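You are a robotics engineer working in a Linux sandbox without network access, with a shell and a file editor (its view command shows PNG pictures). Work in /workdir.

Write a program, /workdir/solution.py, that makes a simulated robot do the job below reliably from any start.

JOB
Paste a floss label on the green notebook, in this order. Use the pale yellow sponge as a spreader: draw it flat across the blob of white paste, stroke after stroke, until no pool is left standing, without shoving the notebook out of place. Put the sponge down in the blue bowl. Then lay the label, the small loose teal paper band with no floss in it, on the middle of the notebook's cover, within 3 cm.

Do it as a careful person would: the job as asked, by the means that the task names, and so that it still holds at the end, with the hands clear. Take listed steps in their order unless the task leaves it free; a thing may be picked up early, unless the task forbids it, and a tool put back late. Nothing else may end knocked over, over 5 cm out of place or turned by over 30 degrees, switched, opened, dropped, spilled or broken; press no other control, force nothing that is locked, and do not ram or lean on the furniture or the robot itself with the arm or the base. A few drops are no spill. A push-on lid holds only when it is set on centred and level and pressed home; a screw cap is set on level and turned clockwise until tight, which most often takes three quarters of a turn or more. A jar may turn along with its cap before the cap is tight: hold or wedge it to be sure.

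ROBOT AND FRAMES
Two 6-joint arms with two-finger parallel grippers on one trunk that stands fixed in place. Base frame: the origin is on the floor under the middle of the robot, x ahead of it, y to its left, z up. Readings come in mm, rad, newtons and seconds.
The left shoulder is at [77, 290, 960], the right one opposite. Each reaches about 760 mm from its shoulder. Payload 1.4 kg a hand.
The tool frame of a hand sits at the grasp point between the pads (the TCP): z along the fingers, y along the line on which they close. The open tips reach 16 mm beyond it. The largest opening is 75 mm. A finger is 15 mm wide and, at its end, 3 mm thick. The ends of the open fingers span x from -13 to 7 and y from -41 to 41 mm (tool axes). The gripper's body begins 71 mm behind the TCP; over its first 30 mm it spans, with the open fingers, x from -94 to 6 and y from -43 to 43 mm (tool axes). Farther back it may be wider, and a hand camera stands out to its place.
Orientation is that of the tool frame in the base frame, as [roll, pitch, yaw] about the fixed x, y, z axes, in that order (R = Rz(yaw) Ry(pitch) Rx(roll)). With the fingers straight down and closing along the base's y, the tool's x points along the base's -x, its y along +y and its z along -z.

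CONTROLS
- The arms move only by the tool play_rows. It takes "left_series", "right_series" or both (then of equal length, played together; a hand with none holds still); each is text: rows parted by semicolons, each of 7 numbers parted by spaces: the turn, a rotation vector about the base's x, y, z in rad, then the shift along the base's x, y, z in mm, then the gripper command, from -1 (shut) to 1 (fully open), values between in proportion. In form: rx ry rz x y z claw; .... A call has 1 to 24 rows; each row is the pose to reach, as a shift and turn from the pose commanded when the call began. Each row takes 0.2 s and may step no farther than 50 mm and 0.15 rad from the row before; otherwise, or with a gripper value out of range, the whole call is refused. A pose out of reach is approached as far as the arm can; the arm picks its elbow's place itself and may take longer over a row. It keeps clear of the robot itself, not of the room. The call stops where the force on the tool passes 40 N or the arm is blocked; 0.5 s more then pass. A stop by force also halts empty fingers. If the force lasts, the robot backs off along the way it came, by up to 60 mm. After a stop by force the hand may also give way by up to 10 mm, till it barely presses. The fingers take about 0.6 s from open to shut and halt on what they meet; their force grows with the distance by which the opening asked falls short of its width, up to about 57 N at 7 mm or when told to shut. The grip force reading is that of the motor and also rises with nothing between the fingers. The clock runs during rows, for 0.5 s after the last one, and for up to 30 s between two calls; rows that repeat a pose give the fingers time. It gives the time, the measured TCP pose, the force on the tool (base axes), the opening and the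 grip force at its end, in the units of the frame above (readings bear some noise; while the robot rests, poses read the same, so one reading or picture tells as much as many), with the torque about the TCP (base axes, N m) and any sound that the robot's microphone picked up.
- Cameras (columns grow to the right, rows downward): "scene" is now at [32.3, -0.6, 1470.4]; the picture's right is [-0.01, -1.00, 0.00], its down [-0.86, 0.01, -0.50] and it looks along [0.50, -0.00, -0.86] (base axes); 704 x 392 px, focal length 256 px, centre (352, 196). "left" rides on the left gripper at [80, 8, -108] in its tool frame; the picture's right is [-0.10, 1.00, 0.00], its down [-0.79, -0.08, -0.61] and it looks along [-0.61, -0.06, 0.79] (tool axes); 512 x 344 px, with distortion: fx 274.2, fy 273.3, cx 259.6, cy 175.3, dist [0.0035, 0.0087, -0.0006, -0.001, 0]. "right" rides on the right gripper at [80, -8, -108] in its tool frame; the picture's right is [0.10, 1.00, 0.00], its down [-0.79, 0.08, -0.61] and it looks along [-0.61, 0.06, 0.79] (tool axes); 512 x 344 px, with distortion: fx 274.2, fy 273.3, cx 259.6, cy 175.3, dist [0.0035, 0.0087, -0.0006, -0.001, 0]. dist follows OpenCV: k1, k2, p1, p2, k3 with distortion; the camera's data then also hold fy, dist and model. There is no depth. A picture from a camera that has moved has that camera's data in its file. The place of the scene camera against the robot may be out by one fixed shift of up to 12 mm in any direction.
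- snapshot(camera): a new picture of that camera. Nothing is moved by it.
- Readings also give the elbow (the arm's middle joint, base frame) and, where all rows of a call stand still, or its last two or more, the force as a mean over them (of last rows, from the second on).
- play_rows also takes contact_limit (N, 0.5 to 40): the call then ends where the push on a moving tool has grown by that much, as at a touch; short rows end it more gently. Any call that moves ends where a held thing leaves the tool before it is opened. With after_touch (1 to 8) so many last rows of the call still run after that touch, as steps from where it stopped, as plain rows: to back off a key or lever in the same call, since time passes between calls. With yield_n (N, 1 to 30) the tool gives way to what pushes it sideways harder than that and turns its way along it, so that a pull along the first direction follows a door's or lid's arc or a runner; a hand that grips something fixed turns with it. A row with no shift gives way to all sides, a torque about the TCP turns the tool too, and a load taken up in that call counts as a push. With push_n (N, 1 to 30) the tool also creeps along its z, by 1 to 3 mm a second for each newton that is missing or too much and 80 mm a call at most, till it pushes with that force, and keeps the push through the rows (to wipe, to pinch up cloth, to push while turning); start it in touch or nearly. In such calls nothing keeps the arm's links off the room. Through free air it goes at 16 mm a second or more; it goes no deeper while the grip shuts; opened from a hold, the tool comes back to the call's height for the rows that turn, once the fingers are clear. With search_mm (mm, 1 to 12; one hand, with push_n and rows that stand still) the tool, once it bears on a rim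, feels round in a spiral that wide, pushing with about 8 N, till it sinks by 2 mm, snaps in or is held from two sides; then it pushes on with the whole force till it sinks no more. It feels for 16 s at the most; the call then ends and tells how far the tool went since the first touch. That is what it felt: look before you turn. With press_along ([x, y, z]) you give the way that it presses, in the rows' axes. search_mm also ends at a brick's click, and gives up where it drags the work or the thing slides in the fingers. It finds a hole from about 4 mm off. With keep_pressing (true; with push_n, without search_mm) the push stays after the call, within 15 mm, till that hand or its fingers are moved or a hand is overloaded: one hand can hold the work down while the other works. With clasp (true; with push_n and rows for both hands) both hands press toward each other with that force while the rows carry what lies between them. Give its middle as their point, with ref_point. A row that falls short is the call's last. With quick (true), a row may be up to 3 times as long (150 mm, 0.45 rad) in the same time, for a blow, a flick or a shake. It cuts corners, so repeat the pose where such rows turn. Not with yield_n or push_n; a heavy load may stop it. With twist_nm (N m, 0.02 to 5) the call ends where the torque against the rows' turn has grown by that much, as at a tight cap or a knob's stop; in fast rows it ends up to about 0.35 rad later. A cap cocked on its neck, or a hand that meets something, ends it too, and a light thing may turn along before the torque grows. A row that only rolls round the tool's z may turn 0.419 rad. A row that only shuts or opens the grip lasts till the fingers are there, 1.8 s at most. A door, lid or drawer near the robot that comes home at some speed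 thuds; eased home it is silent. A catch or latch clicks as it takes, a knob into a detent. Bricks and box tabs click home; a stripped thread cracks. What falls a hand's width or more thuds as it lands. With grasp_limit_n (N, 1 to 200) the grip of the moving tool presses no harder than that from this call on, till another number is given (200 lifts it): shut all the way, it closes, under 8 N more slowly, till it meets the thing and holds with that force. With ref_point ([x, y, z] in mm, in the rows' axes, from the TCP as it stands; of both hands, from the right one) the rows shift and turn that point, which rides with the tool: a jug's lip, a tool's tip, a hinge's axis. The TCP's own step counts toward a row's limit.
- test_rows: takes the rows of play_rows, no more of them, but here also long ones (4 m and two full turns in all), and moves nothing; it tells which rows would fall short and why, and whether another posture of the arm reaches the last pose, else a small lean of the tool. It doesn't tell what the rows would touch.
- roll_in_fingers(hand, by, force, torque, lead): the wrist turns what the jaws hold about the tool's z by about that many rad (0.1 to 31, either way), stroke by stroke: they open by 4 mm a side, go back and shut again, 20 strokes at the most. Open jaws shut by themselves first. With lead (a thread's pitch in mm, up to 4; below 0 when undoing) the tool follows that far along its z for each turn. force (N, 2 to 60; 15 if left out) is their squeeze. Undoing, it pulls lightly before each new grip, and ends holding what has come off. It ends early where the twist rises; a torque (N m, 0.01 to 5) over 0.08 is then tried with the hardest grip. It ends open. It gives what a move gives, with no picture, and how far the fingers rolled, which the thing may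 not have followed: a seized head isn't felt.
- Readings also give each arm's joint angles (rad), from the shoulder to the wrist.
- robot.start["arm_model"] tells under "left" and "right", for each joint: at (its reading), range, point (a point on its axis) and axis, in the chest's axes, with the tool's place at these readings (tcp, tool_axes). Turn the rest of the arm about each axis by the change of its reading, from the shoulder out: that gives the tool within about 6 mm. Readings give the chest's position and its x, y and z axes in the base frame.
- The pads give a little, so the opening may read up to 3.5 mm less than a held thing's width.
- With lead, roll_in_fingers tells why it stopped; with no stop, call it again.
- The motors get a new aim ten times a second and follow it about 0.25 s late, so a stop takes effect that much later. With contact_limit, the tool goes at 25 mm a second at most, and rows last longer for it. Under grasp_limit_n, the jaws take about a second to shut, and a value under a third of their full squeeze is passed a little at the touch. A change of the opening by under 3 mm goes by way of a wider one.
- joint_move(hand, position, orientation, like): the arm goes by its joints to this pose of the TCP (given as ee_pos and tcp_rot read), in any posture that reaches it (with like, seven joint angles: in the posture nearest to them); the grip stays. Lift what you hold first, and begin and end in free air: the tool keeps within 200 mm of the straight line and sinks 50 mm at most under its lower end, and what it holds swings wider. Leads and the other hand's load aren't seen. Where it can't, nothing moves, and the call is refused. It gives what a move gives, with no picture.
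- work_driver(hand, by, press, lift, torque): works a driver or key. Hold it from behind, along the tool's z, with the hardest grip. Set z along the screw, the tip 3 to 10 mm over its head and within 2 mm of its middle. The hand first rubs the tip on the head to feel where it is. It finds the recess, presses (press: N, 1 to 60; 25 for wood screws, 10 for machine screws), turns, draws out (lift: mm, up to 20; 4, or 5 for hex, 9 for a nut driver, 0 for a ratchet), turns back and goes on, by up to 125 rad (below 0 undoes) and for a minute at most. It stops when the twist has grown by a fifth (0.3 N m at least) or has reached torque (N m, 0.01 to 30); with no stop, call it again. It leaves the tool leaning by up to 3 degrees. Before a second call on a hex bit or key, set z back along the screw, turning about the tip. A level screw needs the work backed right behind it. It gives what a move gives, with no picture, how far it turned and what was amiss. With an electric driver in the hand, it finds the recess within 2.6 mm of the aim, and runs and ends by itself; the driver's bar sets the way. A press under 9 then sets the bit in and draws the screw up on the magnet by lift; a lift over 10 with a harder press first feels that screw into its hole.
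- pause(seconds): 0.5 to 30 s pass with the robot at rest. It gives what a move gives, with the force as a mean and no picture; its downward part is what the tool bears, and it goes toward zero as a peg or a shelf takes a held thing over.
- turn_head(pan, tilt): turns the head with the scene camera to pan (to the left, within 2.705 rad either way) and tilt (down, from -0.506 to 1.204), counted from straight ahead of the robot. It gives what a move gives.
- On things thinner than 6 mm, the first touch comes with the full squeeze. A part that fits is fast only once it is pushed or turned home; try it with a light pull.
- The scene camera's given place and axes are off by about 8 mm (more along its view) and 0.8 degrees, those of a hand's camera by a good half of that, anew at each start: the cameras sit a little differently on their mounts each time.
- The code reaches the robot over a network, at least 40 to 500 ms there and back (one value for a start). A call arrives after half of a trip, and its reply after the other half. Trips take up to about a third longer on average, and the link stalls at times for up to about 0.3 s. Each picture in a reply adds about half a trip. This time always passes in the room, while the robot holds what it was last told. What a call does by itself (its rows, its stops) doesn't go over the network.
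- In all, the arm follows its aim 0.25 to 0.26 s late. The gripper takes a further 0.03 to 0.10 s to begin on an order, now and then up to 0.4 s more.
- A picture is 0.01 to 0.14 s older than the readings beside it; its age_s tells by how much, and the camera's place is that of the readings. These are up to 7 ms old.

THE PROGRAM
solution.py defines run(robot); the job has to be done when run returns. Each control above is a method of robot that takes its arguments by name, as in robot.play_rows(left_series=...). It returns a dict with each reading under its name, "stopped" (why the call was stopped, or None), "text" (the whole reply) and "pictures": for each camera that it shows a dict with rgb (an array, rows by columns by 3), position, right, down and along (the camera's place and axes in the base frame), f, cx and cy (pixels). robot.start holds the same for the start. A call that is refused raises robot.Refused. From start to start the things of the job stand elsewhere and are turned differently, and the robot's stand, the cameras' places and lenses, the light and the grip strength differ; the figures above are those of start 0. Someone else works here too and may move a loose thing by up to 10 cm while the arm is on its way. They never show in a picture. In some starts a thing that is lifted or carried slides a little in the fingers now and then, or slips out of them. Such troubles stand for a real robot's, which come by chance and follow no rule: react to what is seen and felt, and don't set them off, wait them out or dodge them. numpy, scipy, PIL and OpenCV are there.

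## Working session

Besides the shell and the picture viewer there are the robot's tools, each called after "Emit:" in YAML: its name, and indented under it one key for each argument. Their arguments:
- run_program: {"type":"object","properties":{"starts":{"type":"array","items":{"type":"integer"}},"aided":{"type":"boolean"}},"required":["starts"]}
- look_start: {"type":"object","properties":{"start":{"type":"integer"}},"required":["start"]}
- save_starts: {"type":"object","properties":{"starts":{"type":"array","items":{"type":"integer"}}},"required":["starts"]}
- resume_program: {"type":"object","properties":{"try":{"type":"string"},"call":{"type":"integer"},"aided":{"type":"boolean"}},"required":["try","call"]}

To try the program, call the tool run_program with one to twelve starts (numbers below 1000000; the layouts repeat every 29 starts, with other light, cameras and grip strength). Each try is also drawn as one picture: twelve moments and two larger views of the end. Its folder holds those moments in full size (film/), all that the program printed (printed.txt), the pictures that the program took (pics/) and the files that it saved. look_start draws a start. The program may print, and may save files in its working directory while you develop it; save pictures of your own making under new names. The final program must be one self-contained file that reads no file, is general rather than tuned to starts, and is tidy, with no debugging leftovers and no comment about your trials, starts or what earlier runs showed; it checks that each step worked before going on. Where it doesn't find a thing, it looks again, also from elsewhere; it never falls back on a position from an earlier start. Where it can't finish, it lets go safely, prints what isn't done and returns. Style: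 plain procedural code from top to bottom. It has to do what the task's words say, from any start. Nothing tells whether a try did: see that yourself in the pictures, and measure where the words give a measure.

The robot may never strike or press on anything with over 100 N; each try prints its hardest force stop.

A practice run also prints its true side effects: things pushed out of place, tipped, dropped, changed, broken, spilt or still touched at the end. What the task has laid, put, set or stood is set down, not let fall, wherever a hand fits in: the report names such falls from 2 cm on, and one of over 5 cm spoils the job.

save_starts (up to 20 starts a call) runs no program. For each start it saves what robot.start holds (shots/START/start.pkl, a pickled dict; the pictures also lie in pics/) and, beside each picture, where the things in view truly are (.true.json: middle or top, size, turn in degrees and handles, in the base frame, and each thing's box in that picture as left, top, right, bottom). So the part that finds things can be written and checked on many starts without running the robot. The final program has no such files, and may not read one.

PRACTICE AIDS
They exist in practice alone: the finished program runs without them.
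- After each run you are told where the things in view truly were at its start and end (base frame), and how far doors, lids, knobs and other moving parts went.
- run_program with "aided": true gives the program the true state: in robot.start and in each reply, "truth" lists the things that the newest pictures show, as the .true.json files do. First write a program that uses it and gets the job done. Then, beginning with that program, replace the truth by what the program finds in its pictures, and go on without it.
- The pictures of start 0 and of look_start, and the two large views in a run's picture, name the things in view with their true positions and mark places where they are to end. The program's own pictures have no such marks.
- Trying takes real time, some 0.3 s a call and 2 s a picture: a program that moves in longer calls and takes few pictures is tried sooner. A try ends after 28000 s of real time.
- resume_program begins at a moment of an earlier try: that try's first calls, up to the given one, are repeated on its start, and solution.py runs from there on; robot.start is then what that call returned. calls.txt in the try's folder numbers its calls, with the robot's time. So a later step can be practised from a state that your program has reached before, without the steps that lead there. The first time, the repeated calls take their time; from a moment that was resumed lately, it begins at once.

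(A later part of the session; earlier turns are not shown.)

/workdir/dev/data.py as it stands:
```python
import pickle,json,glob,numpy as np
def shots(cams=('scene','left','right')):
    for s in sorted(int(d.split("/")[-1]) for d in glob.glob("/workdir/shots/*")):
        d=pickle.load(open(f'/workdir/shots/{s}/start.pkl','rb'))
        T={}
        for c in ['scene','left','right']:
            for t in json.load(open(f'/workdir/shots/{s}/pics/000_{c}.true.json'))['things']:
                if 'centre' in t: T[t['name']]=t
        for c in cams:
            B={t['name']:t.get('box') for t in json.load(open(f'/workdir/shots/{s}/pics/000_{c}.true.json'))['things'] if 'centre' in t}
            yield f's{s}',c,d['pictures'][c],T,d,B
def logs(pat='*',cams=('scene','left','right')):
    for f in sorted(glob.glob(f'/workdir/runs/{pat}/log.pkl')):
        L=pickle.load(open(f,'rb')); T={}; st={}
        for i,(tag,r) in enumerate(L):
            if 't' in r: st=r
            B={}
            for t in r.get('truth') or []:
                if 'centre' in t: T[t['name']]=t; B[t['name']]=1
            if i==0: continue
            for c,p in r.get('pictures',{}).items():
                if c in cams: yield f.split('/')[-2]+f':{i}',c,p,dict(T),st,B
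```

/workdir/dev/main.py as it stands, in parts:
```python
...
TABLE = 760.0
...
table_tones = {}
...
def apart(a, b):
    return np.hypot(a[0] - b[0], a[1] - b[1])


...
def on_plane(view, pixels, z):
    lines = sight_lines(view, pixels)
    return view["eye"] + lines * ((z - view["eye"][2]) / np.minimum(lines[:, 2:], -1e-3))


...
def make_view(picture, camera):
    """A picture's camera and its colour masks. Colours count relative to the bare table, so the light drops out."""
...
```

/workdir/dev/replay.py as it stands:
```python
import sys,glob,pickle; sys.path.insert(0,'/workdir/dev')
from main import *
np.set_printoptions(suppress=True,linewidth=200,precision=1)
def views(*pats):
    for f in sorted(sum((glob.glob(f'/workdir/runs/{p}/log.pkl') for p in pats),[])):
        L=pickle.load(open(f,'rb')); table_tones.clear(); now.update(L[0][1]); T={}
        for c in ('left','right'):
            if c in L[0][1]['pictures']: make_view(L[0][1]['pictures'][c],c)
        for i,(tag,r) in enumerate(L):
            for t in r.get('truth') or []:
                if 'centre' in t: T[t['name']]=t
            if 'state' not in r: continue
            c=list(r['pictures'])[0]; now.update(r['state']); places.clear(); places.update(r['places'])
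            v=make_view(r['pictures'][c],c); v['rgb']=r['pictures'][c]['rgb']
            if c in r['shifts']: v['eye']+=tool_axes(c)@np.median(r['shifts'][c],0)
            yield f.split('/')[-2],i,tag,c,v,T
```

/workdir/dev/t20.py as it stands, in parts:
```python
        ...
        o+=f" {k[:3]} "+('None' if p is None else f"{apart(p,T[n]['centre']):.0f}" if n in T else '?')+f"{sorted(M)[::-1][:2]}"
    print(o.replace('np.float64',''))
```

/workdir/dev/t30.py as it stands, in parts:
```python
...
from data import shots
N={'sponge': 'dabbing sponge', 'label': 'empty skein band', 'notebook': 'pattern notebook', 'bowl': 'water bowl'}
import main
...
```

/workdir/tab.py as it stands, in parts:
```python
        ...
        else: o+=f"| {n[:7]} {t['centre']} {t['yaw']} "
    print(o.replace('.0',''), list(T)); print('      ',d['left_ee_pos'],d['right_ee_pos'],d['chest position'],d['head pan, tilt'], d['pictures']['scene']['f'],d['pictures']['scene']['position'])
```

View /workdir/pics/h.png

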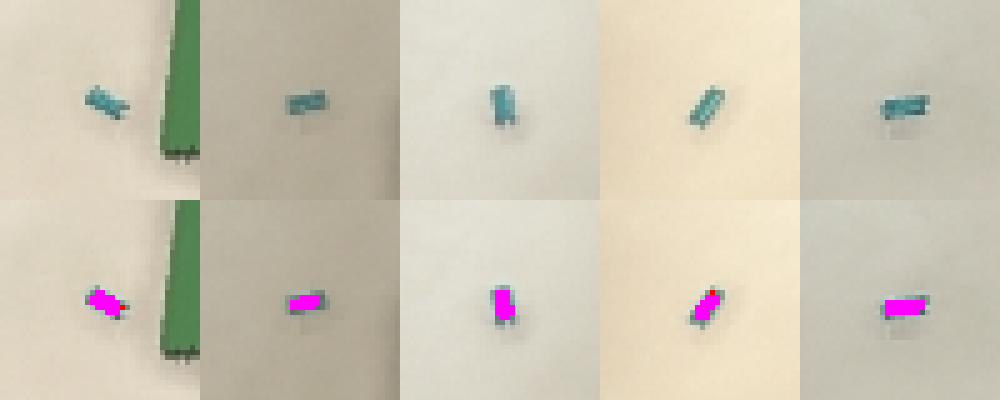

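```bash
cd /workdir/dev; cat > t32.py <<'EOF'
from replay import *
from data import shots
import main
def allv():
    for name,c,pic,T,st,B in shots():
        table_tones.clear(); yield name,c,make_view(pic,c),T,B.get('empty skein band')
    for run,i,tag,c,v,T in views('017*','019*','020*'):
        if 'label' in tag or c=='scene': yield f'{run}:{i}',c,v,T,None
P=[];F=[]
for name,c,v,T,box in allv():
    mask = ndimage.binary_opening(v['label'], np.ones((2, 2)))
    patches = ndimage.label(mask | ndimage.binary_closing(mask, iterations=2))[0]
    got=False
    for index in 1 + np.argsort(-np.bincount(patches.ravel())[1:])[:40]:
        patch = patches == index
        points = on_plane(v, np.argwhere(patch)[:, ::-1], TABLE + 4)
        x, y, _ = np.median(points, axis=0)
        _, span, angle = cv2.minAreaRect(points[:, :2].astype(np.float32))
        if not (220 < x < 690 and abs(y) < 580 and max(span) < 112): continue
        ring = ndimage.binary_dilation(patch, iterations=7) & ~ndimage.binary_dilation(patch, iterations=3)
        rg=(v["white"] | v["notebook"] | v["dark"])[ring].mean(); g=v['tones'][0][patch]
        t=T.get('empty skein band'); true=t is not None and apart((x,y),t['centre'])<70
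        row=(name,c,round(x),round(y),round(max(span)),int(patch.sum()),round(rg,2),round(float(v['vivid'][patch].mean()),2),round(float(np.percentile(g,80)),2))
        (P if true else F).append(row); got|=true
    if c=='scene' and not got and ':' in name: print('none',name)
for cam in (True,False):
    print('true',cam)
    Q=[r for r in P if (r[1]=='scene')==cam]
    for k in (4,6,8): print(*sorted(Q,key=lambda r:r[k])[:5],sep='\n'); print()
print('false'); print(*sorted([r for r in F if r[6]>.45],key=lambda r:-r[8])[:25],sep='\n')
EOF
python t32.py | sed 's/np.float64//g'
```

```text
true True
('s103', 'scene', 416, 331, 6, 6, (1.0), 0.33, 0.31)
('s107', 'scene', 481, 276, 11, 12, (1.0), 0.58, 0.39)
('s113', 'scene', 539, 326, 13, 14, (1.0), 0.43, 0.37)
('019_start10:67', 'scene', 493, 196, 14, 13, (1.0), 0.31, 0.34)
('s18', 'scene', 434, 329, 15, 18, (1.0), 0.61, 0.41)

('017_start7:96', 'scene', 480, 102, 32, 39, (0.93), 0.95, 0.57)
('017_start17:4', 'scene', 404, 208, 27, 37, (0.95), 0.81, 0.58)
('017_start17:75', 'scene', 404, 208, 27, 37, (0.95), 0.84, 0.59)
('017_start17:73', 'scene', 404, 208, 27, 37, (0.96), 0.81, 0.58)
('s17', 'scene', 402, 208, 27, 37, (0.98), 0.7, 0.53)

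('s103', 'scene', 416, 331, 6, 6, (1.0), 0.33, 0.31)
('019_start10:67', 'scene', 493, 196, 14, 13, (1.0), 0.31, 0.34)
('019_start10:4', 'scene', 493, 196, 17, 15, (1.0), 0.27, 0.35)
('019_start10:69', 'scene', 493, 196, 17, 15, (1.0), 0.27, 0.35)
('s21', 'scene', 421, 353, 21, 19, (1.0), 0.42, 0.37)

true False
('s115', 'right', 334, 206, 4, 6, (1.0), 1.0, 0.48)
('s1', 'left', 442, 411, 13, 50, (1.0), 0.8, 0.73)
('s113', 'left', 483, 302, 24, 116, (1.0), 0.8, 0.65)
('s119', 'left', 470, 325, 24, 131, (1.0), 0.86, 0.72)
('s3', 'left', 471, 329, 25, 146, (1.0), 0.84, 0.74)

('020_start27:83', 'left', 401, 380, 30, 900, (0.82), 0.86, 0.82)
('020_start21:81', 'left', 435, 366, 33, 944, (0.85), 0.86, 0.86)
('019_start14:93', 'left', 569, -17, 44, 688, (0.86), 0.95, 0.83)
('019_start16:81', 'left', 416, 325, 34, 792, (0.87), 0.86, 0.69)
('019_start12:82', 'left', 491, 400, 32, 865, (0.88), 0.88, 0.76)

('s115', 'right', 334, 206, 4, 6, (1.0), 1.0, 0.48)
('s23', 'right', 596, 380, 30, 81, (1.0), 0.79, 0.5)
('s106', 'right', 572, 236, 31, 67, (1.0), 0.78, 0.56)
('s20', 'left', 471, 296, 25, 129, (1.0), 0.81, 0.57)
('s101', 'left', 559, 142, 27, 63, (1.0), 0.81, 0.57)

false
('017_start17:94', 'left', 616, 8, 60, 990, (0.96), 0.93, 0.95)
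('017_start2:90', 'left', 654, 25, 66, 730, (0.91), 0.93, 0.86)
('019_start14:91', 'left', 625, -60, 58, 669, (0.85), 0.9, 0.82)
('019_start16:119', 'left', 614, 10, 58, 835, (0.99), 0.96, 0.82)
('s0', 'scene', 458, 266, 17, 20, (1.0), 0.55, 0.4)
('020_start15:84', 'left', 681, 392, 26, 45, (0.46), 0.62, 0.39)
('s25', 'right', 507, -37, 91, 579, (0.67), 0.89, 0.37)
('s110', 'right', 525, 125, 92, 458, (0.66), 0.79, 0.36)
('s100', 'right', 516, 149, 28, 141, (0.49), 0.8, 0.35)
('s5', 'right', 546, 72, 84, 655, (0.53), 0.7, 0.33)
('s119', 'right', 554, 68, 29, 70, (0.49), 0.69, 0.32)
('017_start6:111', 'left', 668, 200, 17, 41, (0.84), 0.2, 0.31)
('s9', 'right', 517, 138, 37, 67, (0.58), 0.0, 0.3)
('017_start6:100', 'left', 665, 201, 17, 40, (0.81), 0.1, 0.3)
('s21', 'right', 545, 162, 32, 37, (0.5), 0.0, 0.28)
('s7', 'right', 682, -431, 60, 135, (0.53), 0.0, 0.27)
('s26', 'right', 513, 117, 7, 7, (0.48), 0.0, 0.27)
('s27', 'right', 558, -6, 90, 384, (0.67), 0.0, 0.27)
('s108', 'right', 539, 145, 7, 7, (0.49), 0.0, 0.27)
('s115', 'scene', 669, -454, 85, 137, (0.64), 0.0, 0.27)
('s11', 'right', 633, -528, 78, 689, (0.56), 0.0, 0.26)
('s26', 'scene', 672, -534, 97, 262, (0.63), 0.0, 0.26)
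('s26', 'right', 609, -515, 92, 631, (0.6), 0.0, 0.26)
('s102', 'scene', 633, -445, 73, 132, (0.59), 0.0, 0.26)
('s111', 'scene', 686, -486, 53, 84, (0.62), 0.0, 0.26)
```

```bash
cd /workdir/dev; cat > t33.py <<'EOF'
from replay import *
N={'sponge': 'dabbing sponge', 'label': 'empty skein band', 'notebook': 'pattern notebook', 'bowl': 'water bowl'}
for f in sorted(sum((glob.glob(f'/workdir/runs/{p}/log.pkl') for p in sys.argv[1:]),[])):
    L=pickle.load(open(f,'rb')); T={}; st={}; near={}
    for i,(tag,r) in enumerate(L):
        if 'left_ee_pos' in r: st=r
        for n,(j,p) in T.items():
            for h in ('left','right'):
                if np.linalg.norm(np.subtract(st[h+'_ee_pos'],p))<55: near[n]=True
        for t in r.get('truth') or []:
            n=t['name']
            if 'centre' in t and n in N.values():
                if n in T and apart(T[n][1],t['centre'])>8 and (not near.get(n) or n in (N['notebook'],N['bowl'])):
                    print(f.split('/')[-2],n,T[n],'->',i,t['centre'],tag)
                T[n]=(i,t['centre']); near[n]=False
EOF
python t33.py '0*'
```

```text
005_start0 pattern notebook (22, [540.0, 50.0, 766.0]) -> 23 [464.0, 78.0, 766.0]  ~>[417.  -13.8 851.7]
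007_start1 dabbing sponge (13, [431.0, -204.0, 839.0]) -> 14 [534.0, 28.0, 846.0]  ~>[519.7  16.9 846. ]
007_start1 dabbing sponge (33, [535.0, 30.0, 787.0]) -> 34 [480.0, 106.0, 787.0] stroke
007_start1 dabbing sponge (35, [480.0, 106.0, 787.0]) -> 36 [528.0, 52.0, 787.0] stroke
007_start1 dabbing sponge (37, [528.0, 52.0, 787.0]) -> 38 [480.0, 107.0, 787.0] stroke
007_start1 dabbing sponge (39, [480.0, 107.0, 787.0]) -> 40 [529.0, 49.0, 787.0] stroke
007_start1 dabbing sponge (42, [524.0, 34.0, 798.0]) -> 43 [472.0, -11.0, 839.0] back
008_start1 dabbing sponge (10, [535.0, 27.0, 804.0]) -> 11 [496.0, 62.0, 790.0] to0
008_start1 dabbing sponge (11, [496.0, 62.0, 790.0]) -> 12 [534.0, 26.0, 802.0] to-60
008_start1 dabbing sponge (13, [534.0, 26.0, 802.0]) -> 14 [471.0, 100.0, 800.0] to45
008_start1 dabbing sponge (14, [471.0, 100.0, 800.0]) -> 15 [532.0, 24.0, 797.0] to-60
008_start1 dabbing sponge (16, [532.0, 24.0, 797.0]) -> 17 [472.0, 101.0, 802.0] to45
008_start1 dabbing sponge (17, [472.0, 101.0, 802.0]) -> 18 [531.0, 21.0, 793.0] to-60
008_start1 dabbing sponge (19, [531.0, 21.0, 793.0]) -> 20 [473.0, 103.0, 804.0] to45
008_start1 dabbing sponge (20, [473.0, 103.0, 804.0]) -> 21 [530.0, 22.0, 793.0] to-60
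008_start1 dabbing sponge (22, [530.0, 22.0, 793.0]) -> 23 [473.0, 102.0, 803.0] to45
008_start1 dabbing sponge (23, [473.0, 102.0, 803.0]) -> 24 [529.0, 22.0, 792.0] to-60
008_start1 dabbing sponge (25, [529.0, 22.0, 792.0]) -> 26 [475.0, 103.0, 804.0] to45
008_start1 dabbing sponge (26, [475.0, 103.0, 804.0]) -> 27 [528.0, 21.0, 790.0] to-60
008_start1 dabbing sponge (29, [530.0, 22.0, 791.0]) -> 30 [471.0, 101.0, 797.0] to45
008_start1 dabbing sponge (30, [471.0, 101.0, 797.0]) -> 31 [531.0, 21.0, 790.0] to-60
008_start1 dabbing sponge (33, [533.0, 22.0, 791.0]) -> 34 [472.0, 101.0, 791.0] to45
008_start1 dabbing sponge (34, [472.0, 101.0, 791.0]) -> 35 [529.0, 29.0, 788.0] to-60
008_start1 dabbing sponge (37, [529.0, 29.0, 788.0]) -> 38 [478.0, 95.0, 788.0] to45
008_start1 dabbing sponge (38, [478.0, 95.0, 788.0]) -> 39 [526.0, 38.0, 787.0] to-60
008_start1 dabbing sponge (41, [527.0, 37.0, 787.0]) -> 42 [489.0, 83.0, 787.0] to45
008_start1 dabbing sponge (42, [489.0, 83.0, 787.0]) -> 43 [516.0, 47.0, 787.0] to-60
010_start0 dabbing sponge (24, [483.0, -143.0, 809.0]) -> 25 [602.0, 8.0, 829.0] go<hover_at_cover<spread_paste
010_start0 dabbing sponge (42, [576.0, 24.0, 786.0]) -> 43 [543.0, 78.0, 787.0] stroke<spread_paste
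010_start0 dabbing sponge (49, [562.0, 51.0, 814.0]) -> 50 [591.0, 5.0, 830.0] go<hover_at_cover<spread_paste
010_start0 dabbing sponge (54, [592.0, 3.0, 848.0]) -> 55 [576.0, -273.0, 850.0] go<stow_sponge
010_start0 dabbing sponge (56, [576.0, -273.0, 850.0]) -> 57 [568.0, -369.0, 854.0] go<stow_sponge
010_start0 empty skein band (92, [456.0, 243.0, 807.0]) -> 93 [545.0, 71.0, 816.0] go<hover_at_cover<lay_label
010_start1 dabbing sponge (22, [431.0, -205.0, 810.0]) -> 23 [554.0, 11.0, 830.0] go<hover_at_cover<spread_paste
010_start1 dabbing sponge (33, [527.0, 35.0, 787.0]) -> 34 [495.0, 92.0, 787.0] stroke<spread_paste
010_start1 dabbing sponge (40, [509.0, 71.0, 816.0]) -> 41 [543.0, 13.0, 818.0] go<hover_at_cover<spread_paste
010_start1 dabbing sponge (44, [544.0, 13.0, 858.0]) -> 45 [540.0, -314.0, 846.0] go<stow_sponge
010_start1 dabbing sponge (47, [540.0, -312.0, 855.0]) -> 48 [517.0, -401.0, 854.0] go<stow_sponge
010_start1 empty skein band (83, [428.0, 450.0, 807.0]) -> 84 [496.0, 56.0, 821.0] go<hover_at_cover<lay_label
012_start11 dabbing sponge (23, [316.0, -199.0, 814.0]) -> 24 [510.0, 22.0, 825.0] go<hover_at_cover<spread_paste
012_start11 dabbing sponge (43, [479.0, 17.0, 786.0]) -> 44 [443.0, 69.0, 786.0] stroke<spread_paste
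012_start11 dabbing sponge (46, [444.0, 72.0, 786.0]) -> 47 [487.0, 20.0, 786.0] stroke<spread_paste
012_start11 dabbing sponge (51, [447.0, 69.0, 786.0]) -> 52 [485.0, 23.0, 786.0] stroke<spread_paste
012_start11 dabbing sponge (60, [497.0, 5.0, 849.0]) -> 61 [438.0, -295.0, 865.0] go<stow_sponge
012_start11 dabbing sponge (62, [438.0, -295.0, 865.0]) -> 63 [411.0, -396.0, 858.0] go<stow_sponge
012_start11 empty skein band (100, [304.0, 222.0, 806.0]) -> 101 [459.0, 76.0, 809.0] go<hover_at_cover<lay_label
012_start14 dabbing sponge (25, [520.0, -174.0, 813.0]) -> 26 [614.0, -53.0, 861.0] go<hover_at_cover<spread_paste
012_start14 dabbing sponge (27, [614.0, -53.0, 860.0]) -> 28 [508.0, -135.0, 795.0] go<hover_at_cover<spread_paste
012_start14 dabbing sponge (29, [507.0, -135.0, 796.0]) -> 30 [624.0, -47.0, 863.0] go<hover_at_cover<spread_paste
012_start14 dabbing sponge (32, [618.0, -50.0, 851.0]) -> 33 [514.0, -168.0, 832.0] go<withdraw
012_start14 dabbing sponge (70, [517.0, -172.0, 812.0]) -> 71 [612.0, -54.0, 860.0] go<hover_at_cover<spread_paste
012_start14 dabbing sponge (83, [564.0, -34.0, 787.0]) -> 84 [531.0, 37.0, 787.0] stroke<spread_paste
012_start14 dabbing sponge (85, [524.0, 47.0, 787.0]) -> 86 [554.0, 0.0, 787.0] stroke<spread_paste
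012_start14 dabbing sponge (89, [523.0, 47.0, 787.0]) -> 90 [551.0, 2.0, 787.0] stroke<spread_paste
012_start14 dabbing sponge (98, [585.0, -57.0, 864.0]) -> 99 [541.0, -333.0, 854.0] go<stow_sponge
012_start14 dabbing sponge (100, [542.0, -333.0, 854.0]) -> 101 [537.0, -401.0, 868.0] go<stow_sponge
012_start14 dabbing sponge (104, [515.0, -397.0, 864.0]) -> 105 [497.0, -394.0, 806.0] go<touch_down<set_down
012_start14 empty skein band (140, [584.0, 137.0, 808.0]) -> 141 [553.0, -11.0, 824.0] go<hover_at_cover<lay_label
012_start17 dabbing sponge (27, [424.0, -128.0, 810.0]) -> 28 [604.0, -18.0, 796.0] go<hover_at_cover<spread_paste
012_start17 dabbing sponge (31, [610.0, -17.0, 792.0]) -> 32 [606.0, -8.0, 821.0] go<hover_at_cover<spread_paste
012_start17 dabbing sponge (33, [606.0, -7.0, 821.0]) -> 34 [562.0, 13.0, 831.0] go<touch_down<spread_paste
012_start17 dabbing sponge (50, [561.0, 9.0, 790.0]) -> 51 [427.0, -128.0, 803.0] go<withdraw
012_start2 dabbing sponge (22, [413.0, -123.0, 810.0]) -> 23 [615.0, -4.0, 804.0] go<hover_at_cover<spread_paste
012_start2 dabbing sponge (43, [577.0, 24.0, 786.0]) -> 44 [550.0, 72.0, 786.0] stroke<spread_paste
012_start2 dabbing sponge (46, [549.0, 74.0, 786.0]) -> 47 [580.0, 27.0, 786.0] stroke<spread_paste
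012_start2 dabbing sponge (48, [565.0, 51.0, 786.0]) -> 49 [527.0, 98.0, 786.0] stroke<spread_paste
012_start2 dabbing sponge (50, [550.0, 69.0, 786.0]) -> 51 [579.0, 23.0, 786.0] stroke<spread_paste
012_start2 dabbing sponge (59, [593.0, 3.0, 848.0]) -> 60 [635.0, -306.0, 839.0] go<stow_sponge
012_start2 dabbing sponge (61, [635.0, -306.0, 839.0]) -> 62 [594.0, -380.0, 846.0] go<stow_sponge
012_start2 dabbing sponge (64, [594.0, -380.0, 846.0]) -> 65 [415.0, -125.0, 851.0] go<withdraw
012_start2 dabbing sponge (102, [412.0, -127.0, 852.0]) -> 103 [640.0, -304.0, 860.0] go<stow_sponge
012_start2 dabbing sponge (105, [638.0, -305.0, 853.0]) -> 106 [593.0, -381.0, 832.0] go<stow_sponge
012_start2 empty skein band (146, [419.0, 325.0, 806.0]) -> 147 [568.0, 78.0, 803.0] go<hover_at_cover<lay_label
012_start3 dabbing sponge (26, [462.0, -187.0, 811.0]) -> 27 [544.0, -73.0, 830.0] go<hover_at_cover<spread_paste
012_start3 dabbing sponge (45, [511.0, -41.0, 786.0]) -> 46 [477.0, 18.0, 786.0] stroke<spread_paste
012_start3 dabbing sponge (48, [486.0, 9.0, 786.0]) -> 49 [515.0, -36.0, 786.0] stroke<spread_paste
012_start3 dabbing sponge (50, [496.0, -6.0, 786.0]) -> 51 [461.0, 37.0, 786.0] stroke<spread_paste
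012_start3 dabbing sponge (52, [485.0, 9.0, 786.0]) -> 53 [515.0, -39.0, 786.0] stroke<spread_paste
012_start3 dabbing sponge (61, [523.0, -55.0, 850.0]) -> 62 [543.0, -383.0, 859.0] go<stow_sponge
012_start3 dabbing sponge (63, [543.0, -383.0, 860.0]) -> 64 [503.0, -437.0, 855.0] go<stow_sponge
012_start3 empty skein band (103, [503.0, 345.0, 806.0]) -> 104 [497.0, -17.0, 821.0] go<hover_at_cover<lay_label
012_start5 dabbing sponge (25, [380.0, -185.0, 812.0]) -> 26 [533.0, -67.0, 825.0] go<hover_at_cover<spread_paste
012_start5 dabbing sponge (46, [503.0, -27.0, 786.0]) -> 47 [471.0, 25.0, 786.0] stroke<spread_paste
012_start5 dabbing sponge (51, [486.0, 6.0, 786.0]) -> 52 [455.0, 43.0, 786.0] stroke<spread_paste
012_start5 dabbing sponge (53, [475.0, 18.0, 786.0]) -> 54 [506.0, -28.0, 786.0] stroke<spread_paste
012_start5 dabbing sponge (60, [515.0, -47.0, 846.0]) -> 61 [483.0, -316.0, 849.0] go<stow_sponge
012_start5 dabbing sponge (62, [483.0, -316.0, 849.0]) -> 63 [455.0, -372.0, 852.0] go<stow_sponge
012_start5 empty skein band (99, [379.0, 229.0, 800.0]) -> 100 [486.0, -3.0, 815.0] go<hover_at_cover<lay_label
012_start6 dabbing sponge (24, [499.0, -107.0, 815.0]) -> 25 [581.0, -35.0, 820.0] go<hover_at_cover<spread_paste
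012_start6 dabbing sponge (41, [579.0, 19.0, 786.0]) -> 42 [542.0, 75.0, 786.0] stroke<spread_paste
012_start6 dabbing sponge (45, [578.0, 20.0, 787.0]) -> 46 [554.0, 58.0, 786.0] stroke<spread_paste
012_start6 dabbing sponge (46, [554.0, 58.0, 786.0]) -> 47 [530.0, 89.0, 786.0] stroke<spread_paste
012_start6 dabbing sponge (55, [587.0, -3.0, 846.0]) -> 56 [443.0, -257.0, 842.0] go<stow_sponge
012_start6 dabbing sponge (58, [446.0, -256.0, 856.0]) -> 59 [456.0, -314.0, 858.0] go<stow_sponge
012_start6 empty skein band (92, [398.0, 217.0, 801.0]) -> 93 [548.0, 22.0, 836.0] go<hover_at_cover<lay_label
012_start6 empty skein band (94, [547.0, 22.0, 833.0]) -> 95 [469.0, 84.0, 787.0] go<hover_at_cover<lay_label
012_start6 empty skein band (96, [468.0, 85.0, 787.0]) -> 97 [594.0, 2.0, 776.0] go<hover_at_cover<lay_label
012_start6 pattern notebook (118, [544.0, 43.0, 766.0]) -> 119 [557.0, 32.0, 766.0] go<straddle<pick_up
012_start6 empty skein band (180, [612.0, -11.0, 823.0]) -> 181 [501.0, 39.0, 782.0] go<hover_at_cover<lay_label
012_start6 empty skein band (182, [501.0, 39.0, 783.0]) -> 183 [632.0, -10.0, 868.0] go<hover_at_cover<lay_label
012_start6 empty skein band (185, [627.0, -7.0, 854.0]) -> 186 [510.0, 32.0, 800.0] go<hover_at_cover<lay_label
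012_start6 empty skein band (187, [508.0, 32.0, 799.0]) -> 188 [607.0, -1.0, 863.0] go<hover_at_cover<lay_label
012_start6 empty skein band (189, [606.0, 0.0, 862.0]) -> 190 [520.0, 72.0, 835.0] go<hover_at_cover<lay_label
012_start6 empty skein band (192, [525.0, 70.0, 849.0]) -> 193 [641.0, -26.0, 890.0] go<withdraw
012_start6 empty skein band (193, [641.0, -26.0, 890.0]) -> 194 [622.0, -20.0, 837.0] go<touch_down<set_down
012_start6 empty skein band (194, [622.0, -20.0, 837.0]) -> 195 [607.0, -12.0, 781.0] go<touch_down<set_down
012_start7 dabbing sponge (24, [417.0, -132.0, 812.0]) -> 25 [508.0, 10.0, 819.0] go<hover_at_cover<spread_paste
012_start7 dabbing sponge (44, [478.0, 24.0, 786.0]) -> 45 [439.0, 72.0, 786.0] stroke<spread_paste
012_start7 pattern notebook (44, [440.0, 50.0, 766.0]) -> 45 [427.0, 66.0, 766.0] stroke<spread_paste
012_start7 pattern notebook (46, [427.0, 66.0, 766.0]) -> 47 [439.0, 53.0, 766.0] stroke<spread_paste
012_start7 pattern notebook (48, [440.0, 53.0, 766.0]) -> 49 [427.0, 67.0, 766.0] stroke<spread_paste
012_start7 dabbing sponge (49, [456.0, 56.0, 786.0]) -> 50 [420.0, 91.0, 786.0] stroke<spread_paste
012_start7 empty skein band (49, [406.0, 193.0, 763.0]) -> 50 [402.0, 203.0, 763.0] stroke<spread_paste
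012_start7 pattern notebook (49, [427.0, 67.0, 766.0]) -> 50 [408.0, 85.0, 766.0] stroke<spread_paste
012_start7 pattern notebook (50, [408.0, 85.0, 766.0]) -> 51 [420.0, 74.0, 766.0] stroke<spread_paste
012_start7 dabbing sponge (61, [481.0, 28.0, 853.0]) -> 62 [500.0, -300.0, 845.0] go<stow_sponge
012_start7 dabbing sponge (64, [502.0, -299.0, 853.0]) -> 65 [476.0, -382.0, 853.0] go<stow_sponge
012_start7 empty skein band (133, [405.0, 198.0, 805.0]) -> 134 [427.0, 165.0, 776.0] go<hover_at_cover<lay_label
012_start7 empty skein band (155, [427.0, 164.0, 818.0]) -> 156 [441.0, 99.0, 816.0] go<hover_at_cover<lay_label
016_start14 dabbing sponge (23, [521.0, -174.0, 868.0]) -> 24 [418.0, -93.0, 885.0] 
016_start14 dabbing sponge (37, [422.0, -77.0, 871.0]) -> 38 [470.0, -340.0, 873.0] 
016_start14 dabbing sponge (51, [488.0, -357.0, 883.0]) -> 52 [486.0, -59.0, 891.0] 
016_start14 dabbing sponge (65, [476.0, -64.0, 894.0]) -> 66 [552.0, -347.0, 888.0] 
016_start14 dabbing sponge (79, [575.0, -330.0, 892.0]) -> 80 [570.0, -11.0, 923.0] 
016_start14 dabbing sponge (88, [522.0, -50.0, 851.0]) -> 89 [513.0, -55.0, 841.0] nudge
016_start14 dabbing sponge (89, [513.0, -55.0, 841.0]) -> 90 [521.0, -35.0, 858.0] nudge
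016_start14 dabbing sponge (90, [521.0, -35.0, 858.0]) -> 91 [543.0, -22.0, 901.0] nudge
016_start14 dabbing sponge (93, [535.0, -27.0, 886.0]) -> 94 [630.0, -355.0, 916.0] 
016_start14 dabbing sponge (107, [620.0, -349.0, 896.0]) -> 108 [585.0, 1.0, 888.0] 
016_start14 dabbing sponge (121, [571.0, 9.0, 842.0]) -> 122 [679.0, -362.0, 924.0] 
016_start14 dabbing sponge (135, [657.0, -398.0, 907.0]) -> 136 [380.0, -116.0, 825.0] 
016_start14 dabbing sponge (136, [380.0, -116.0, 825.0]) -> 137 [419.0, -94.0, 861.0] _run_code<_run_module_as_main
016_start14 dabbing sponge (149, [405.0, -75.0, 867.0]) -> 150 [491.0, -340.0, 893.0] 
016_start14 dabbing sponge (163, [534.0, -344.0, 884.0]) -> 164 [610.0, -35.0, 922.0] 
016_start14 dabbing sponge (175, [571.0, -39.0, 858.0]) -> 176 [568.0, -24.0, 866.0] nudge
016_start14 dabbing sponge (180, [616.0, -21.0, 987.0]) -> 181 [605.0, -27.0, 952.0] _run_code<_run_module_as_main
016_start14 dabbing sponge (181, [605.0, -27.0, 952.0]) -> 182 [581.0, -38.0, 904.0] _run_code
016_start6 dabbing sponge (25, [498.0, -108.0, 855.0]) -> 26 [417.0, -115.0, 883.0] 
016_start6 dabbing sponge (39, [420.0, -100.0, 867.0]) -> 40 [457.0, -338.0, 873.0] 
016_start6 dabbing sponge (53, [473.0, -353.0, 881.0]) -> 54 [483.0, -79.0, 886.0] 
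016_start6 dabbing sponge (67, [470.0, -85.0, 886.0]) -> 68 [537.0, -346.0, 882.0] 
016_start6 dabbing sponge (81, [562.0, -329.0, 887.0]) -> 82 [537.0, -48.0, 857.0] 
016_start6 dabbing sponge (95, [533.0, -49.0, 874.0]) -> 96 [611.0, -354.0, 886.0] 
016_start6 dabbing sponge (109, [609.0, -348.0, 877.0]) -> 110 [584.0, -24.0, 871.0] 
016_start6 dabbing sponge (123, [578.0, -13.0, 839.0]) -> 124 [651.0, -360.0, 878.0] 
016_start6 dabbing sponge (137, [646.0, -400.0, 880.0]) -> 138 [430.0, -106.0, 870.0] 
016_start6 dabbing sponge (151, [409.0, -94.0, 868.0]) -> 152 [479.0, -339.0, 880.0] 
016_start6 dabbing sponge (165, [521.0, -341.0, 872.0]) -> 166 [569.0, -73.0, 855.0] 
017_start17 dabbing sponge (26, [422.0, -129.0, 809.0]) -> 27 [597.0, -23.0, 804.0] go<hover_at_cover
017_start17 dabbing sponge (44, [576.0, 6.0, 788.0]) -> 45 [525.0, 79.0, 787.0] spread_paste
017_start17 dabbing sponge (45, [525.0, 79.0, 787.0]) -> 46 [571.0, 15.0, 788.0] spread_paste
017_start17 dabbing sponge (46, [571.0, 15.0, 788.0]) -> 47 [524.0, 80.0, 787.0] spread_paste
017_start17 dabbing sponge (47, [524.0, 80.0, 787.0]) -> 48 [572.0, 13.0, 788.0] spread_paste
< truncated lines 154-247 >
....0, 808.0]) -> 26 [594.0, -1.0, 823.0] go<hover_at_cover
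019_start16 dabbing sponge (37, [573.0, 17.0, 787.0]) -> 38 [521.0, 88.0, 787.0] spread_paste
019_start16 dabbing sponge (38, [521.0, 88.0, 787.0]) -> 39 [567.0, 27.0, 787.0] spread_paste
019_start16 dabbing sponge (39, [567.0, 27.0, 787.0]) -> 40 [522.0, 87.0, 787.0] spread_paste
019_start16 dabbing sponge (40, [522.0, 87.0, 787.0]) -> 41 [566.0, 27.0, 787.0] spread_paste
019_start16 dabbing sponge (41, [566.0, 27.0, 787.0]) -> 42 [522.0, 87.0, 787.0] spread_paste
019_start16 dabbing sponge (42, [522.0, 87.0, 787.0]) -> 43 [566.0, 27.0, 787.0] spread_paste
019_start16 dabbing sponge (47, [585.0, 0.0, 840.0]) -> 48 [598.0, -315.0, 850.0] go<stow_sponge
019_start16 dabbing sponge (49, [598.0, -315.0, 850.0]) -> 50 [575.0, -398.0, 848.0] go<stow_sponge
019_start16 empty skein band (85, [412.0, 325.0, 800.0]) -> 86 [546.0, 61.0, 803.0] go<hover_at_cover
019_start20 dabbing sponge (27, [456.0, -75.0, 808.0]) -> 28 [546.0, 54.0, 823.0] go<hover_at_cover
019_start20 dabbing sponge (40, [524.0, 66.0, 787.0]) -> 41 [466.0, 132.0, 788.0] spread_paste
019_start20 dabbing sponge (41, [466.0, 132.0, 788.0]) -> 42 [518.0, 77.0, 787.0] spread_paste
019_start20 dabbing sponge (42, [518.0, 77.0, 787.0]) -> 43 [469.0, 130.0, 787.0] spread_paste
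019_start20 dabbing sponge (43, [469.0, 130.0, 787.0]) -> 44 [518.0, 78.0, 787.0] spread_paste
019_start20 dabbing sponge (44, [518.0, 78.0, 787.0]) -> 45 [470.0, 130.0, 787.0] spread_paste
019_start20 dabbing sponge (45, [470.0, 130.0, 787.0]) -> 46 [518.0, 78.0, 787.0] spread_paste
019_start20 dabbing sponge (49, [543.0, 56.0, 826.0]) -> 50 [523.0, 41.0, 851.0] go<rise
019_start20 dabbing sponge (50, [523.0, 41.0, 851.0]) -> 51 [505.0, -273.0, 853.0] go<stow_sponge
019_start20 dabbing sponge (52, [505.0, -273.0, 853.0]) -> 53 [497.0, -347.0, 852.0] go<stow_sponge
019_start20 empty skein band (87, [481.0, 300.0, 798.0]) -> 88 [486.0, 104.0, 810.0] go<hover_at_cover
019_start22 dabbing sponge (26, [400.0, -236.0, 808.0]) -> 27 [561.0, -80.0, 814.0] go<hover_at_cover
019_start22 dabbing sponge (42, [520.0, -39.0, 786.0]) -> 43 [484.0, 25.0, 787.0] spread_paste
019_start22 dabbing sponge (43, [484.0, 25.0, 787.0]) -> 44 [518.0, -23.0, 787.0] spread_paste
019_start22 dabbing sponge (44, [518.0, -23.0, 787.0]) -> 45 [480.0, 31.0, 787.0] spread_paste
019_start22 dabbing sponge (45, [480.0, 31.0, 787.0]) -> 46 [517.0, -22.0, 787.0] spread_paste
019_start22 dabbing sponge (46, [517.0, -22.0, 787.0]) -> 47 [483.0, 28.0, 787.0] spread_paste
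019_start22 dabbing sponge (47, [483.0, 28.0, 787.0]) -> 48 [517.0, -21.0, 787.0] spread_paste
019_start22 dabbing sponge (52, [525.0, -50.0, 832.0]) -> 53 [503.0, -349.0, 841.0] go<stow_sponge
019_start22 dabbing sponge (54, [503.0, -349.0, 841.0]) -> 55 [469.0, -406.0, 841.0] go<stow_sponge
019_start22 empty skein band (102, [522.0, 285.0, 797.0]) -> 103 [514.0, -8.0, 809.0] go<hover_at_cover
019_start23 dabbing sponge (28, [434.0, -121.0, 809.0]) -> 29 [511.0, -43.0, 819.0] go<hover_at_cover
019_start23 dabbing sponge (39, [578.0, -58.0, 818.0]) -> 40 [439.0, -123.0, 812.0] go<withdraw
019_start23 dabbing sponge (79, [437.0, -120.0, 808.0]) -> 80 [512.0, -43.0, 819.0] go<hover_at_cover
019_start23 dabbing sponge (90, [497.0, -21.0, 787.0]) -> 91 [451.0, 41.0, 787.0] spread_paste
019_start23 dabbing sponge (91, [451.0, 41.0, 787.0]) -> 92 [492.0, -13.0, 788.0] spread_paste
019_start23 dabbing sponge (92, [492.0, -13.0, 788.0]) -> 93 [453.0, 37.0, 787.0] spread_paste
019_start23 dabbing sponge (94, [489.0, -8.0, 787.0]) -> 95 [452.0, 39.0, 787.0] spread_paste
019_start23 dabbing sponge (95, [452.0, 39.0, 787.0]) -> 96 [490.0, -12.0, 787.0] spread_paste
019_start23 dabbing sponge (105, [577.0, -20.0, 815.0]) -> 106 [529.0, -44.0, 807.0] go<hover_at_cover
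019_start23 dabbing sponge (107, [530.0, -44.0, 809.0]) -> 108 [440.0, -117.0, 813.0] go<withdraw
019_start23 dabbing sponge (147, [443.0, -116.0, 811.0]) -> 148 [514.0, -43.0, 819.0] go<hover_at_cover
019_start23 dabbing sponge (153, [566.0, -68.0, 825.0]) -> 154 [505.0, -40.0, 820.0] go<hover_at_cover
019_start23 dabbing sponge (157, [518.0, -33.0, 825.0]) -> 158 [442.0, -112.0, 816.0] go<withdraw
019_start23 dabbing sponge (193, [443.0, -112.0, 807.0]) -> 194 [513.0, -45.0, 802.0] go<hover_at_cover
019_start23 dabbing sponge (199, [565.0, -61.0, 808.0]) -> 200 [529.0, -43.0, 803.0] go<hover_at_cover
019_start23 dabbing sponge (204, [555.0, -65.0, 798.0]) -> 205 [443.0, -115.0, 809.0] go<withdraw
019_start23 dabbing sponge (244, [447.0, -112.0, 810.0]) -> 245 [514.0, -41.0, 817.0] go<hover_at_cover
019_start23 dabbing sponge (254, [558.0, -67.0, 826.0]) -> 255 [446.0, -111.0, 818.0] go<withdraw
019_start28 dabbing sponge (25, [319.0, -103.0, 810.0]) -> 26 [483.0, 46.0, 820.0] go<hover_at_cover
019_start28 dabbing sponge (38, [481.0, 91.0, 787.0]) -> 39 [416.0, 149.0, 788.0] spread_paste
019_start28 dabbing sponge (39, [416.0, 149.0, 788.0]) -> 40 [474.0, 96.0, 788.0] spread_paste
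019_start28 dabbing sponge (40, [474.0, 96.0, 788.0]) -> 41 [420.0, 145.0, 787.0] spread_paste
019_start28 dabbing sponge (41, [420.0, 145.0, 787.0]) -> 42 [470.0, 100.0, 787.0] spread_paste
019_start28 dabbing sponge (42, [470.0, 100.0, 787.0]) -> 43 [415.0, 149.0, 788.0] spread_paste
019_start28 dabbing sponge (43, [415.0, 149.0, 788.0]) -> 44 [470.0, 100.0, 787.0] spread_paste
019_start28 dabbing sponge (48, [480.0, 55.0, 844.0]) -> 49 [372.0, -169.0, 850.0] go<stow_sponge
019_start28 dabbing sponge (50, [372.0, -169.0, 850.0]) -> 51 [393.0, -241.0, 852.0] go<stow_sponge
019_start28 empty skein band (85, [332.0, 240.0, 801.0]) -> 86 [365.0, 218.0, 763.0] go<hover_at_cover
019_start28 empty skein band (106, [363.0, 219.0, 802.0]) -> 107 [434.0, 106.0, 811.0] go<hover_at_cover
020_start13 dabbing sponge (25, [324.0, -165.0, 810.0]) -> 26 [495.0, -4.0, 822.0] go<hover_at_cover
020_start13 dabbing sponge (36, [479.0, 22.0, 787.0]) -> 37 [425.0, 84.0, 787.0] spread_paste
020_start13 dabbing sponge (37, [425.0, 84.0, 787.0]) -> 38 [471.0, 35.0, 787.0] spread_paste
020_start13 dabbing sponge (38, [471.0, 35.0, 787.0]) -> 39 [423.0, 84.0, 787.0] spread_paste
020_start13 dabbing sponge (39, [423.0, 84.0, 787.0]) -> 40 [473.0, 30.0, 787.0] spread_paste
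020_start13 dabbing sponge (40, [473.0, 30.0, 787.0]) -> 41 [423.0, 84.0, 787.0] spread_paste
020_start13 dabbing sponge (41, [423.0, 84.0, 787.0]) -> 42 [471.0, 35.0, 787.0] spread_paste
020_start13 dabbing sponge (46, [488.0, 3.0, 840.0]) -> 47 [403.0, -258.0, 852.0] go<stow_sponge
020_start13 dabbing sponge (48, [403.0, -258.0, 852.0]) -> 49 [394.0, -328.0, 853.0] go<stow_sponge
020_start13 empty skein band (93, [460.0, 426.0, 798.0]) -> 94 [490.0, 326.0, 763.0] go<hover_at_cover
020_start13 empty skein band (125, [487.0, 326.0, 797.0]) -> 126 [495.0, 208.0, 763.0] go<hover_at_cover
020_start13 empty skein band (146, [490.0, 211.0, 795.0]) -> 147 [477.0, 142.0, 776.0] go<hover_at_cover
020_start13 empty skein band (168, [473.0, 143.0, 810.0]) -> 169 [447.0, 49.0, 813.0] go<hover_at_cover
020_start15 dabbing sponge (28, [417.0, -82.0, 807.0]) -> 29 [490.0, 47.0, 812.0] go<hover_at_cover
020_start15 dabbing sponge (41, [483.0, 70.0, 787.0]) -> 42 [423.0, 128.0, 788.0] spread_paste
020_start15 dabbing sponge (42, [423.0, 128.0, 788.0]) -> 43 [477.0, 76.0, 788.0] spread_paste
020_start15 dabbing sponge (43, [477.0, 76.0, 788.0]) -> 44 [429.0, 125.0, 787.0] spread_paste
020_start15 dabbing sponge (44, [429.0, 125.0, 787.0]) -> 45 [475.0, 78.0, 787.0] spread_paste
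020_start15 dabbing sponge (45, [475.0, 78.0, 787.0]) -> 46 [426.0, 126.0, 787.0] spread_paste
020_start15 dabbing sponge (46, [426.0, 126.0, 787.0]) -> 47 [475.0, 78.0, 787.0] spread_paste
020_start15 dabbing sponge (51, [488.0, 50.0, 840.0]) -> 52 [408.0, -233.0, 847.0] go<stow_sponge
020_start15 dabbing sponge (53, [408.0, -233.0, 847.0]) -> 54 [420.0, -313.0, 850.0] go<stow_sponge
020_start15 empty skein band (88, [333.0, 266.0, 801.0]) -> 89 [428.0, 101.0, 808.0] go<hover_at_cover
020_start18 dabbing sponge (26, [364.0, -112.0, 812.0]) -> 27 [535.0, -17.0, 822.0] go<hover_at_cover
020_start18 dabbing sponge (36, [522.0, 12.0, 787.0]) -> 37 [469.0, 80.0, 787.0] spread_paste
020_start18 dabbing sponge (37, [469.0, 80.0, 787.0]) -> 38 [518.0, 18.0, 788.0] spread_paste
020_start18 dabbing sponge (38, [518.0, 18.0, 788.0]) -> 39 [468.0, 80.0, 787.0] spread_paste
020_start18 dabbing sponge (39, [468.0, 80.0, 787.0]) -> 40 [518.0, 20.0, 787.0] spread_paste
020_start18 dabbing sponge (40, [518.0, 20.0, 787.0]) -> 41 [467.0, 82.0, 787.0] spread_paste
020_start18 dabbing sponge (41, [467.0, 82.0, 787.0]) -> 42 [514.0, 26.0, 787.0] spread_paste
020_start18 dabbing sponge (46, [524.0, -9.0, 848.0]) -> 47 [523.0, -293.0, 851.0] go<stow_sponge
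020_start18 dabbing sponge (48, [523.0, -293.0, 851.0]) -> 49 [510.0, -361.0, 850.0] go<stow_sponge
020_start18 empty skein band (84, [438.0, 345.0, 799.0]) -> 85 [489.0, 39.0, 809.0] go<hover_at_cover
020_start19 dabbing sponge (27, [403.0, -194.0, 807.0]) -> 28 [549.0, -74.0, 818.0] go<hover_at_cover
020_start19 dabbing sponge (41, [527.0, -32.0, 787.0]) -> 42 [483.0, 35.0, 787.0] spread_paste
020_start19 dabbing sponge (42, [483.0, 35.0, 787.0]) -> 43 [522.0, -21.0, 787.0] spread_paste
020_start19 dabbing sponge (43, [522.0, -21.0, 787.0]) -> 44 [483.0, 35.0, 787.0] spread_paste
020_start19 dabbing sponge (44, [483.0, 35.0, 787.0]) -> 45 [520.0, -19.0, 787.0] spread_paste
020_start19 dabbing sponge (45, [520.0, -19.0, 787.0]) -> 46 [481.0, 36.0, 787.0] spread_paste
020_start19 dabbing sponge (46, [481.0, 36.0, 787.0]) -> 47 [518.0, -14.0, 787.0] spread_paste
020_start19 dabbing sponge (51, [523.0, -55.0, 845.0]) -> 52 [499.0, -262.0, 847.0] go<stow_sponge
020_start19 dabbing sponge (53, [499.0, -263.0, 847.0]) -> 54 [480.0, -331.0, 848.0] go<stow_sponge
020_start19 empty skein band (89, [551.0, 238.0, 796.0]) -> 90 [509.0, -11.0, 811.0] go<hover_at_cover
020_start21 dabbing sponge (26, [318.0, -119.0, 812.0]) -> 27 [481.0, -11.0, 814.0] go<hover_at_cover
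020_start21 dabbing sponge (38, [484.0, 21.0, 787.0]) -> 39 [434.0, 78.0, 787.0] spread_paste
020_start21 dabbing sponge (39, [434.0, 78.0, 787.0]) -> 40 [476.0, 31.0, 787.0] spread_paste
020_start21 dabbing sponge (40, [476.0, 31.0, 787.0]) -> 41 [432.0, 79.0, 787.0] spread_paste
020_start21 dabbing sponge (41, [432.0, 79.0, 787.0]) -> 42 [476.0, 31.0, 787.0] spread_paste
020_start21 dabbing sponge (42, [476.0, 31.0, 787.0]) -> 43 [434.0, 78.0, 787.0] spread_paste
020_start21 dabbing sponge (43, [434.0, 78.0, 787.0]) -> 44 [475.0, 31.0, 787.0] spread_paste
020_start21 dabbing sponge (48, [485.0, -1.0, 843.0]) -> 49 [371.0, -232.0, 849.0] go<stow_sponge
020_start21 dabbing sponge (50, [371.0, -232.0, 849.0]) -> 51 [381.0, -311.0, 851.0] go<stow_sponge
020_start21 empty skein band (85, [425.0, 362.0, 798.0]) -> 86 [435.0, 56.0, 805.0] go<hover_at_cover
020_start23 dabbing sponge (28, [434.0, -120.0, 809.0]) -> 29 [511.0, -42.0, 821.0] go<hover_at_cover
020_start23 dabbing sponge (41, [518.0, -19.0, 787.0]) -> 42 [472.0, 45.0, 787.0] spread_paste
020_start23 dabbing sponge (42, [472.0, 45.0, 787.0]) -> 43 [513.0, -10.0, 787.0] spread_paste
020_start23 dabbing sponge (43, [513.0, -10.0, 787.0]) -> 44 [475.0, 43.0, 787.0] spread_paste
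020_start23 dabbing sponge (44, [475.0, 43.0, 787.0]) -> 45 [515.0, -12.0, 788.0] spread_paste
020_start23 dabbing sponge (45, [515.0, -12.0, 788.0]) -> 46 [476.0, 42.0, 787.0] spread_paste
020_start23 dabbing sponge (46, [476.0, 42.0, 787.0]) -> 47 [513.0, -10.0, 787.0] spread_paste
020_start23 dabbing sponge (51, [516.0, -36.0, 844.0]) -> 52 [389.0, -247.0, 850.0] go<stow_sponge
020_start23 dabbing sponge (53, [389.0, -247.0, 850.0]) -> 54 [397.0, -324.0, 853.0] go<stow_sponge
020_start23 empty skein band (89, [571.0, 318.0, 796.0]) -> 90 [464.0, 31.0, 799.0] go<hover_at_cover
020_start24 dabbing sponge (26, [443.0, -169.0, 808.0]) -> 27 [562.0, -9.0, 820.0] go<hover_at_cover
020_start24 dabbing sponge (39, [529.0, 18.0, 787.0]) -> 40 [477.0, 84.0, 787.0] spread_paste
020_start24 dabbing sponge (40, [477.0, 84.0, 787.0]) -> 41 [522.0, 28.0, 787.0] spread_paste
020_start24 dabbing sponge (41, [522.0, 28.0, 787.0]) -> 42 [477.0, 84.0, 787.0] spread_paste
020_start24 dabbing sponge (42, [477.0, 84.0, 787.0]) -> 43 [520.0, 31.0, 787.0] spread_paste
020_start24 dabbing sponge (43, [520.0, 31.0, 787.0]) -> 44 [476.0, 85.0, 787.0] spread_paste
020_start24 dabbing sponge (44, [476.0, 85.0, 787.0]) -> 45 [522.0, 27.0, 787.0] spread_paste
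020_start24 dabbing sponge (49, [542.0, 2.0, 838.0]) -> 50 [587.0, -284.0, 841.0] go<stow_sponge
020_start24 dabbing sponge (51, [587.0, -284.0, 841.0]) -> 52 [559.0, -354.0, 843.0] go<stow_sponge
020_start24 empty skein band (86, [388.0, 237.0, 799.0]) -> 87 [512.0, 50.0, 813.0] go<hover_at_cover
020_start25 dabbing sponge (27, [409.0, -178.0, 808.0]) -> 28 [507.0, -4.0, 822.0] go<hover_at_cover
020_start25 dabbing sponge (38, [479.0, 19.0, 787.0]) -> 39 [428.0, 81.0, 787.0] spread_paste
020_start25 dabbing sponge (39, [428.0, 81.0, 787.0]) -> 40 [472.0, 34.0, 787.0] spread_paste
020_start25 dabbing sponge (40, [472.0, 34.0, 787.0]) -> 41 [428.0, 81.0, 787.0] spread_paste
020_start25 dabbing sponge (41, [428.0, 81.0, 787.0]) -> 42 [472.0, 33.0, 787.0] spread_paste
020_start25 dabbing sponge (42, [472.0, 33.0, 787.0]) -> 43 [428.0, 82.0, 787.0] spread_paste
020_start25 dabbing sponge (43, [428.0, 82.0, 787.0]) -> 44 [472.0, 34.0, 787.0] spread_paste
020_start25 dabbing sponge (48, [494.0, 5.0, 843.0]) -> 49 [441.0, -279.0, 848.0] go<stow_sponge
020_start25 dabbing sponge (50, [441.0, -279.0, 848.0]) -> 51 [417.0, -344.0, 849.0] go<stow_sponge
020_start25 empty skein band (104, [422.0, 369.0, 798.0]) -> 105 [458.0, 272.0, 763.0] go<hover_at_cover
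020_start25 empty skein band (125, [457.0, 271.0, 799.0]) -> 126 [459.0, 57.0, 813.0] go<hover_at_cover
020_start27 dabbing sponge (27, [416.0, -231.0, 811.0]) -> 28 [549.0, 8.0, 822.0] go<hover_at_cover
020_start27 dabbing sponge (39, [526.0, 15.0, 787.0]) -> 40 [474.0, 82.0, 787.0] spread_paste
020_start27 dabbing sponge (40, [474.0, 82.0, 787.0]) -> 41 [520.0, 26.0, 787.0] spread_paste
020_start27 dabbing sponge (41, [520.0, 26.0, 787.0]) -> 42 [472.0, 84.0, 787.0] spread_paste
020_start27 dabbing sponge (42, [472.0, 84.0, 787.0]) -> 43 [518.0, 29.0, 787.0] spread_paste
020_start27 dabbing sponge (43, [518.0, 29.0, 787.0]) -> 44 [475.0, 83.0, 787.0] spread_paste
020_start27 dabbing sponge (44, [475.0, 83.0, 787.0]) -> 45 [519.0, 29.0, 787.0] spread_paste
020_start27 dabbing sponge (49, [536.0, 3.0, 843.0]) -> 50 [527.0, -321.0, 850.0] go<stow_sponge
020_start27 dabbing sponge (51, [527.0, -321.0, 850.0]) -> 52 [512.0, -402.0, 850.0] go<stow_sponge
020_start27 empty skein band (87, [402.0, 375.0, 800.0]) -> 88 [494.0, 57.0, 814.0] go<hover_at_cover
```

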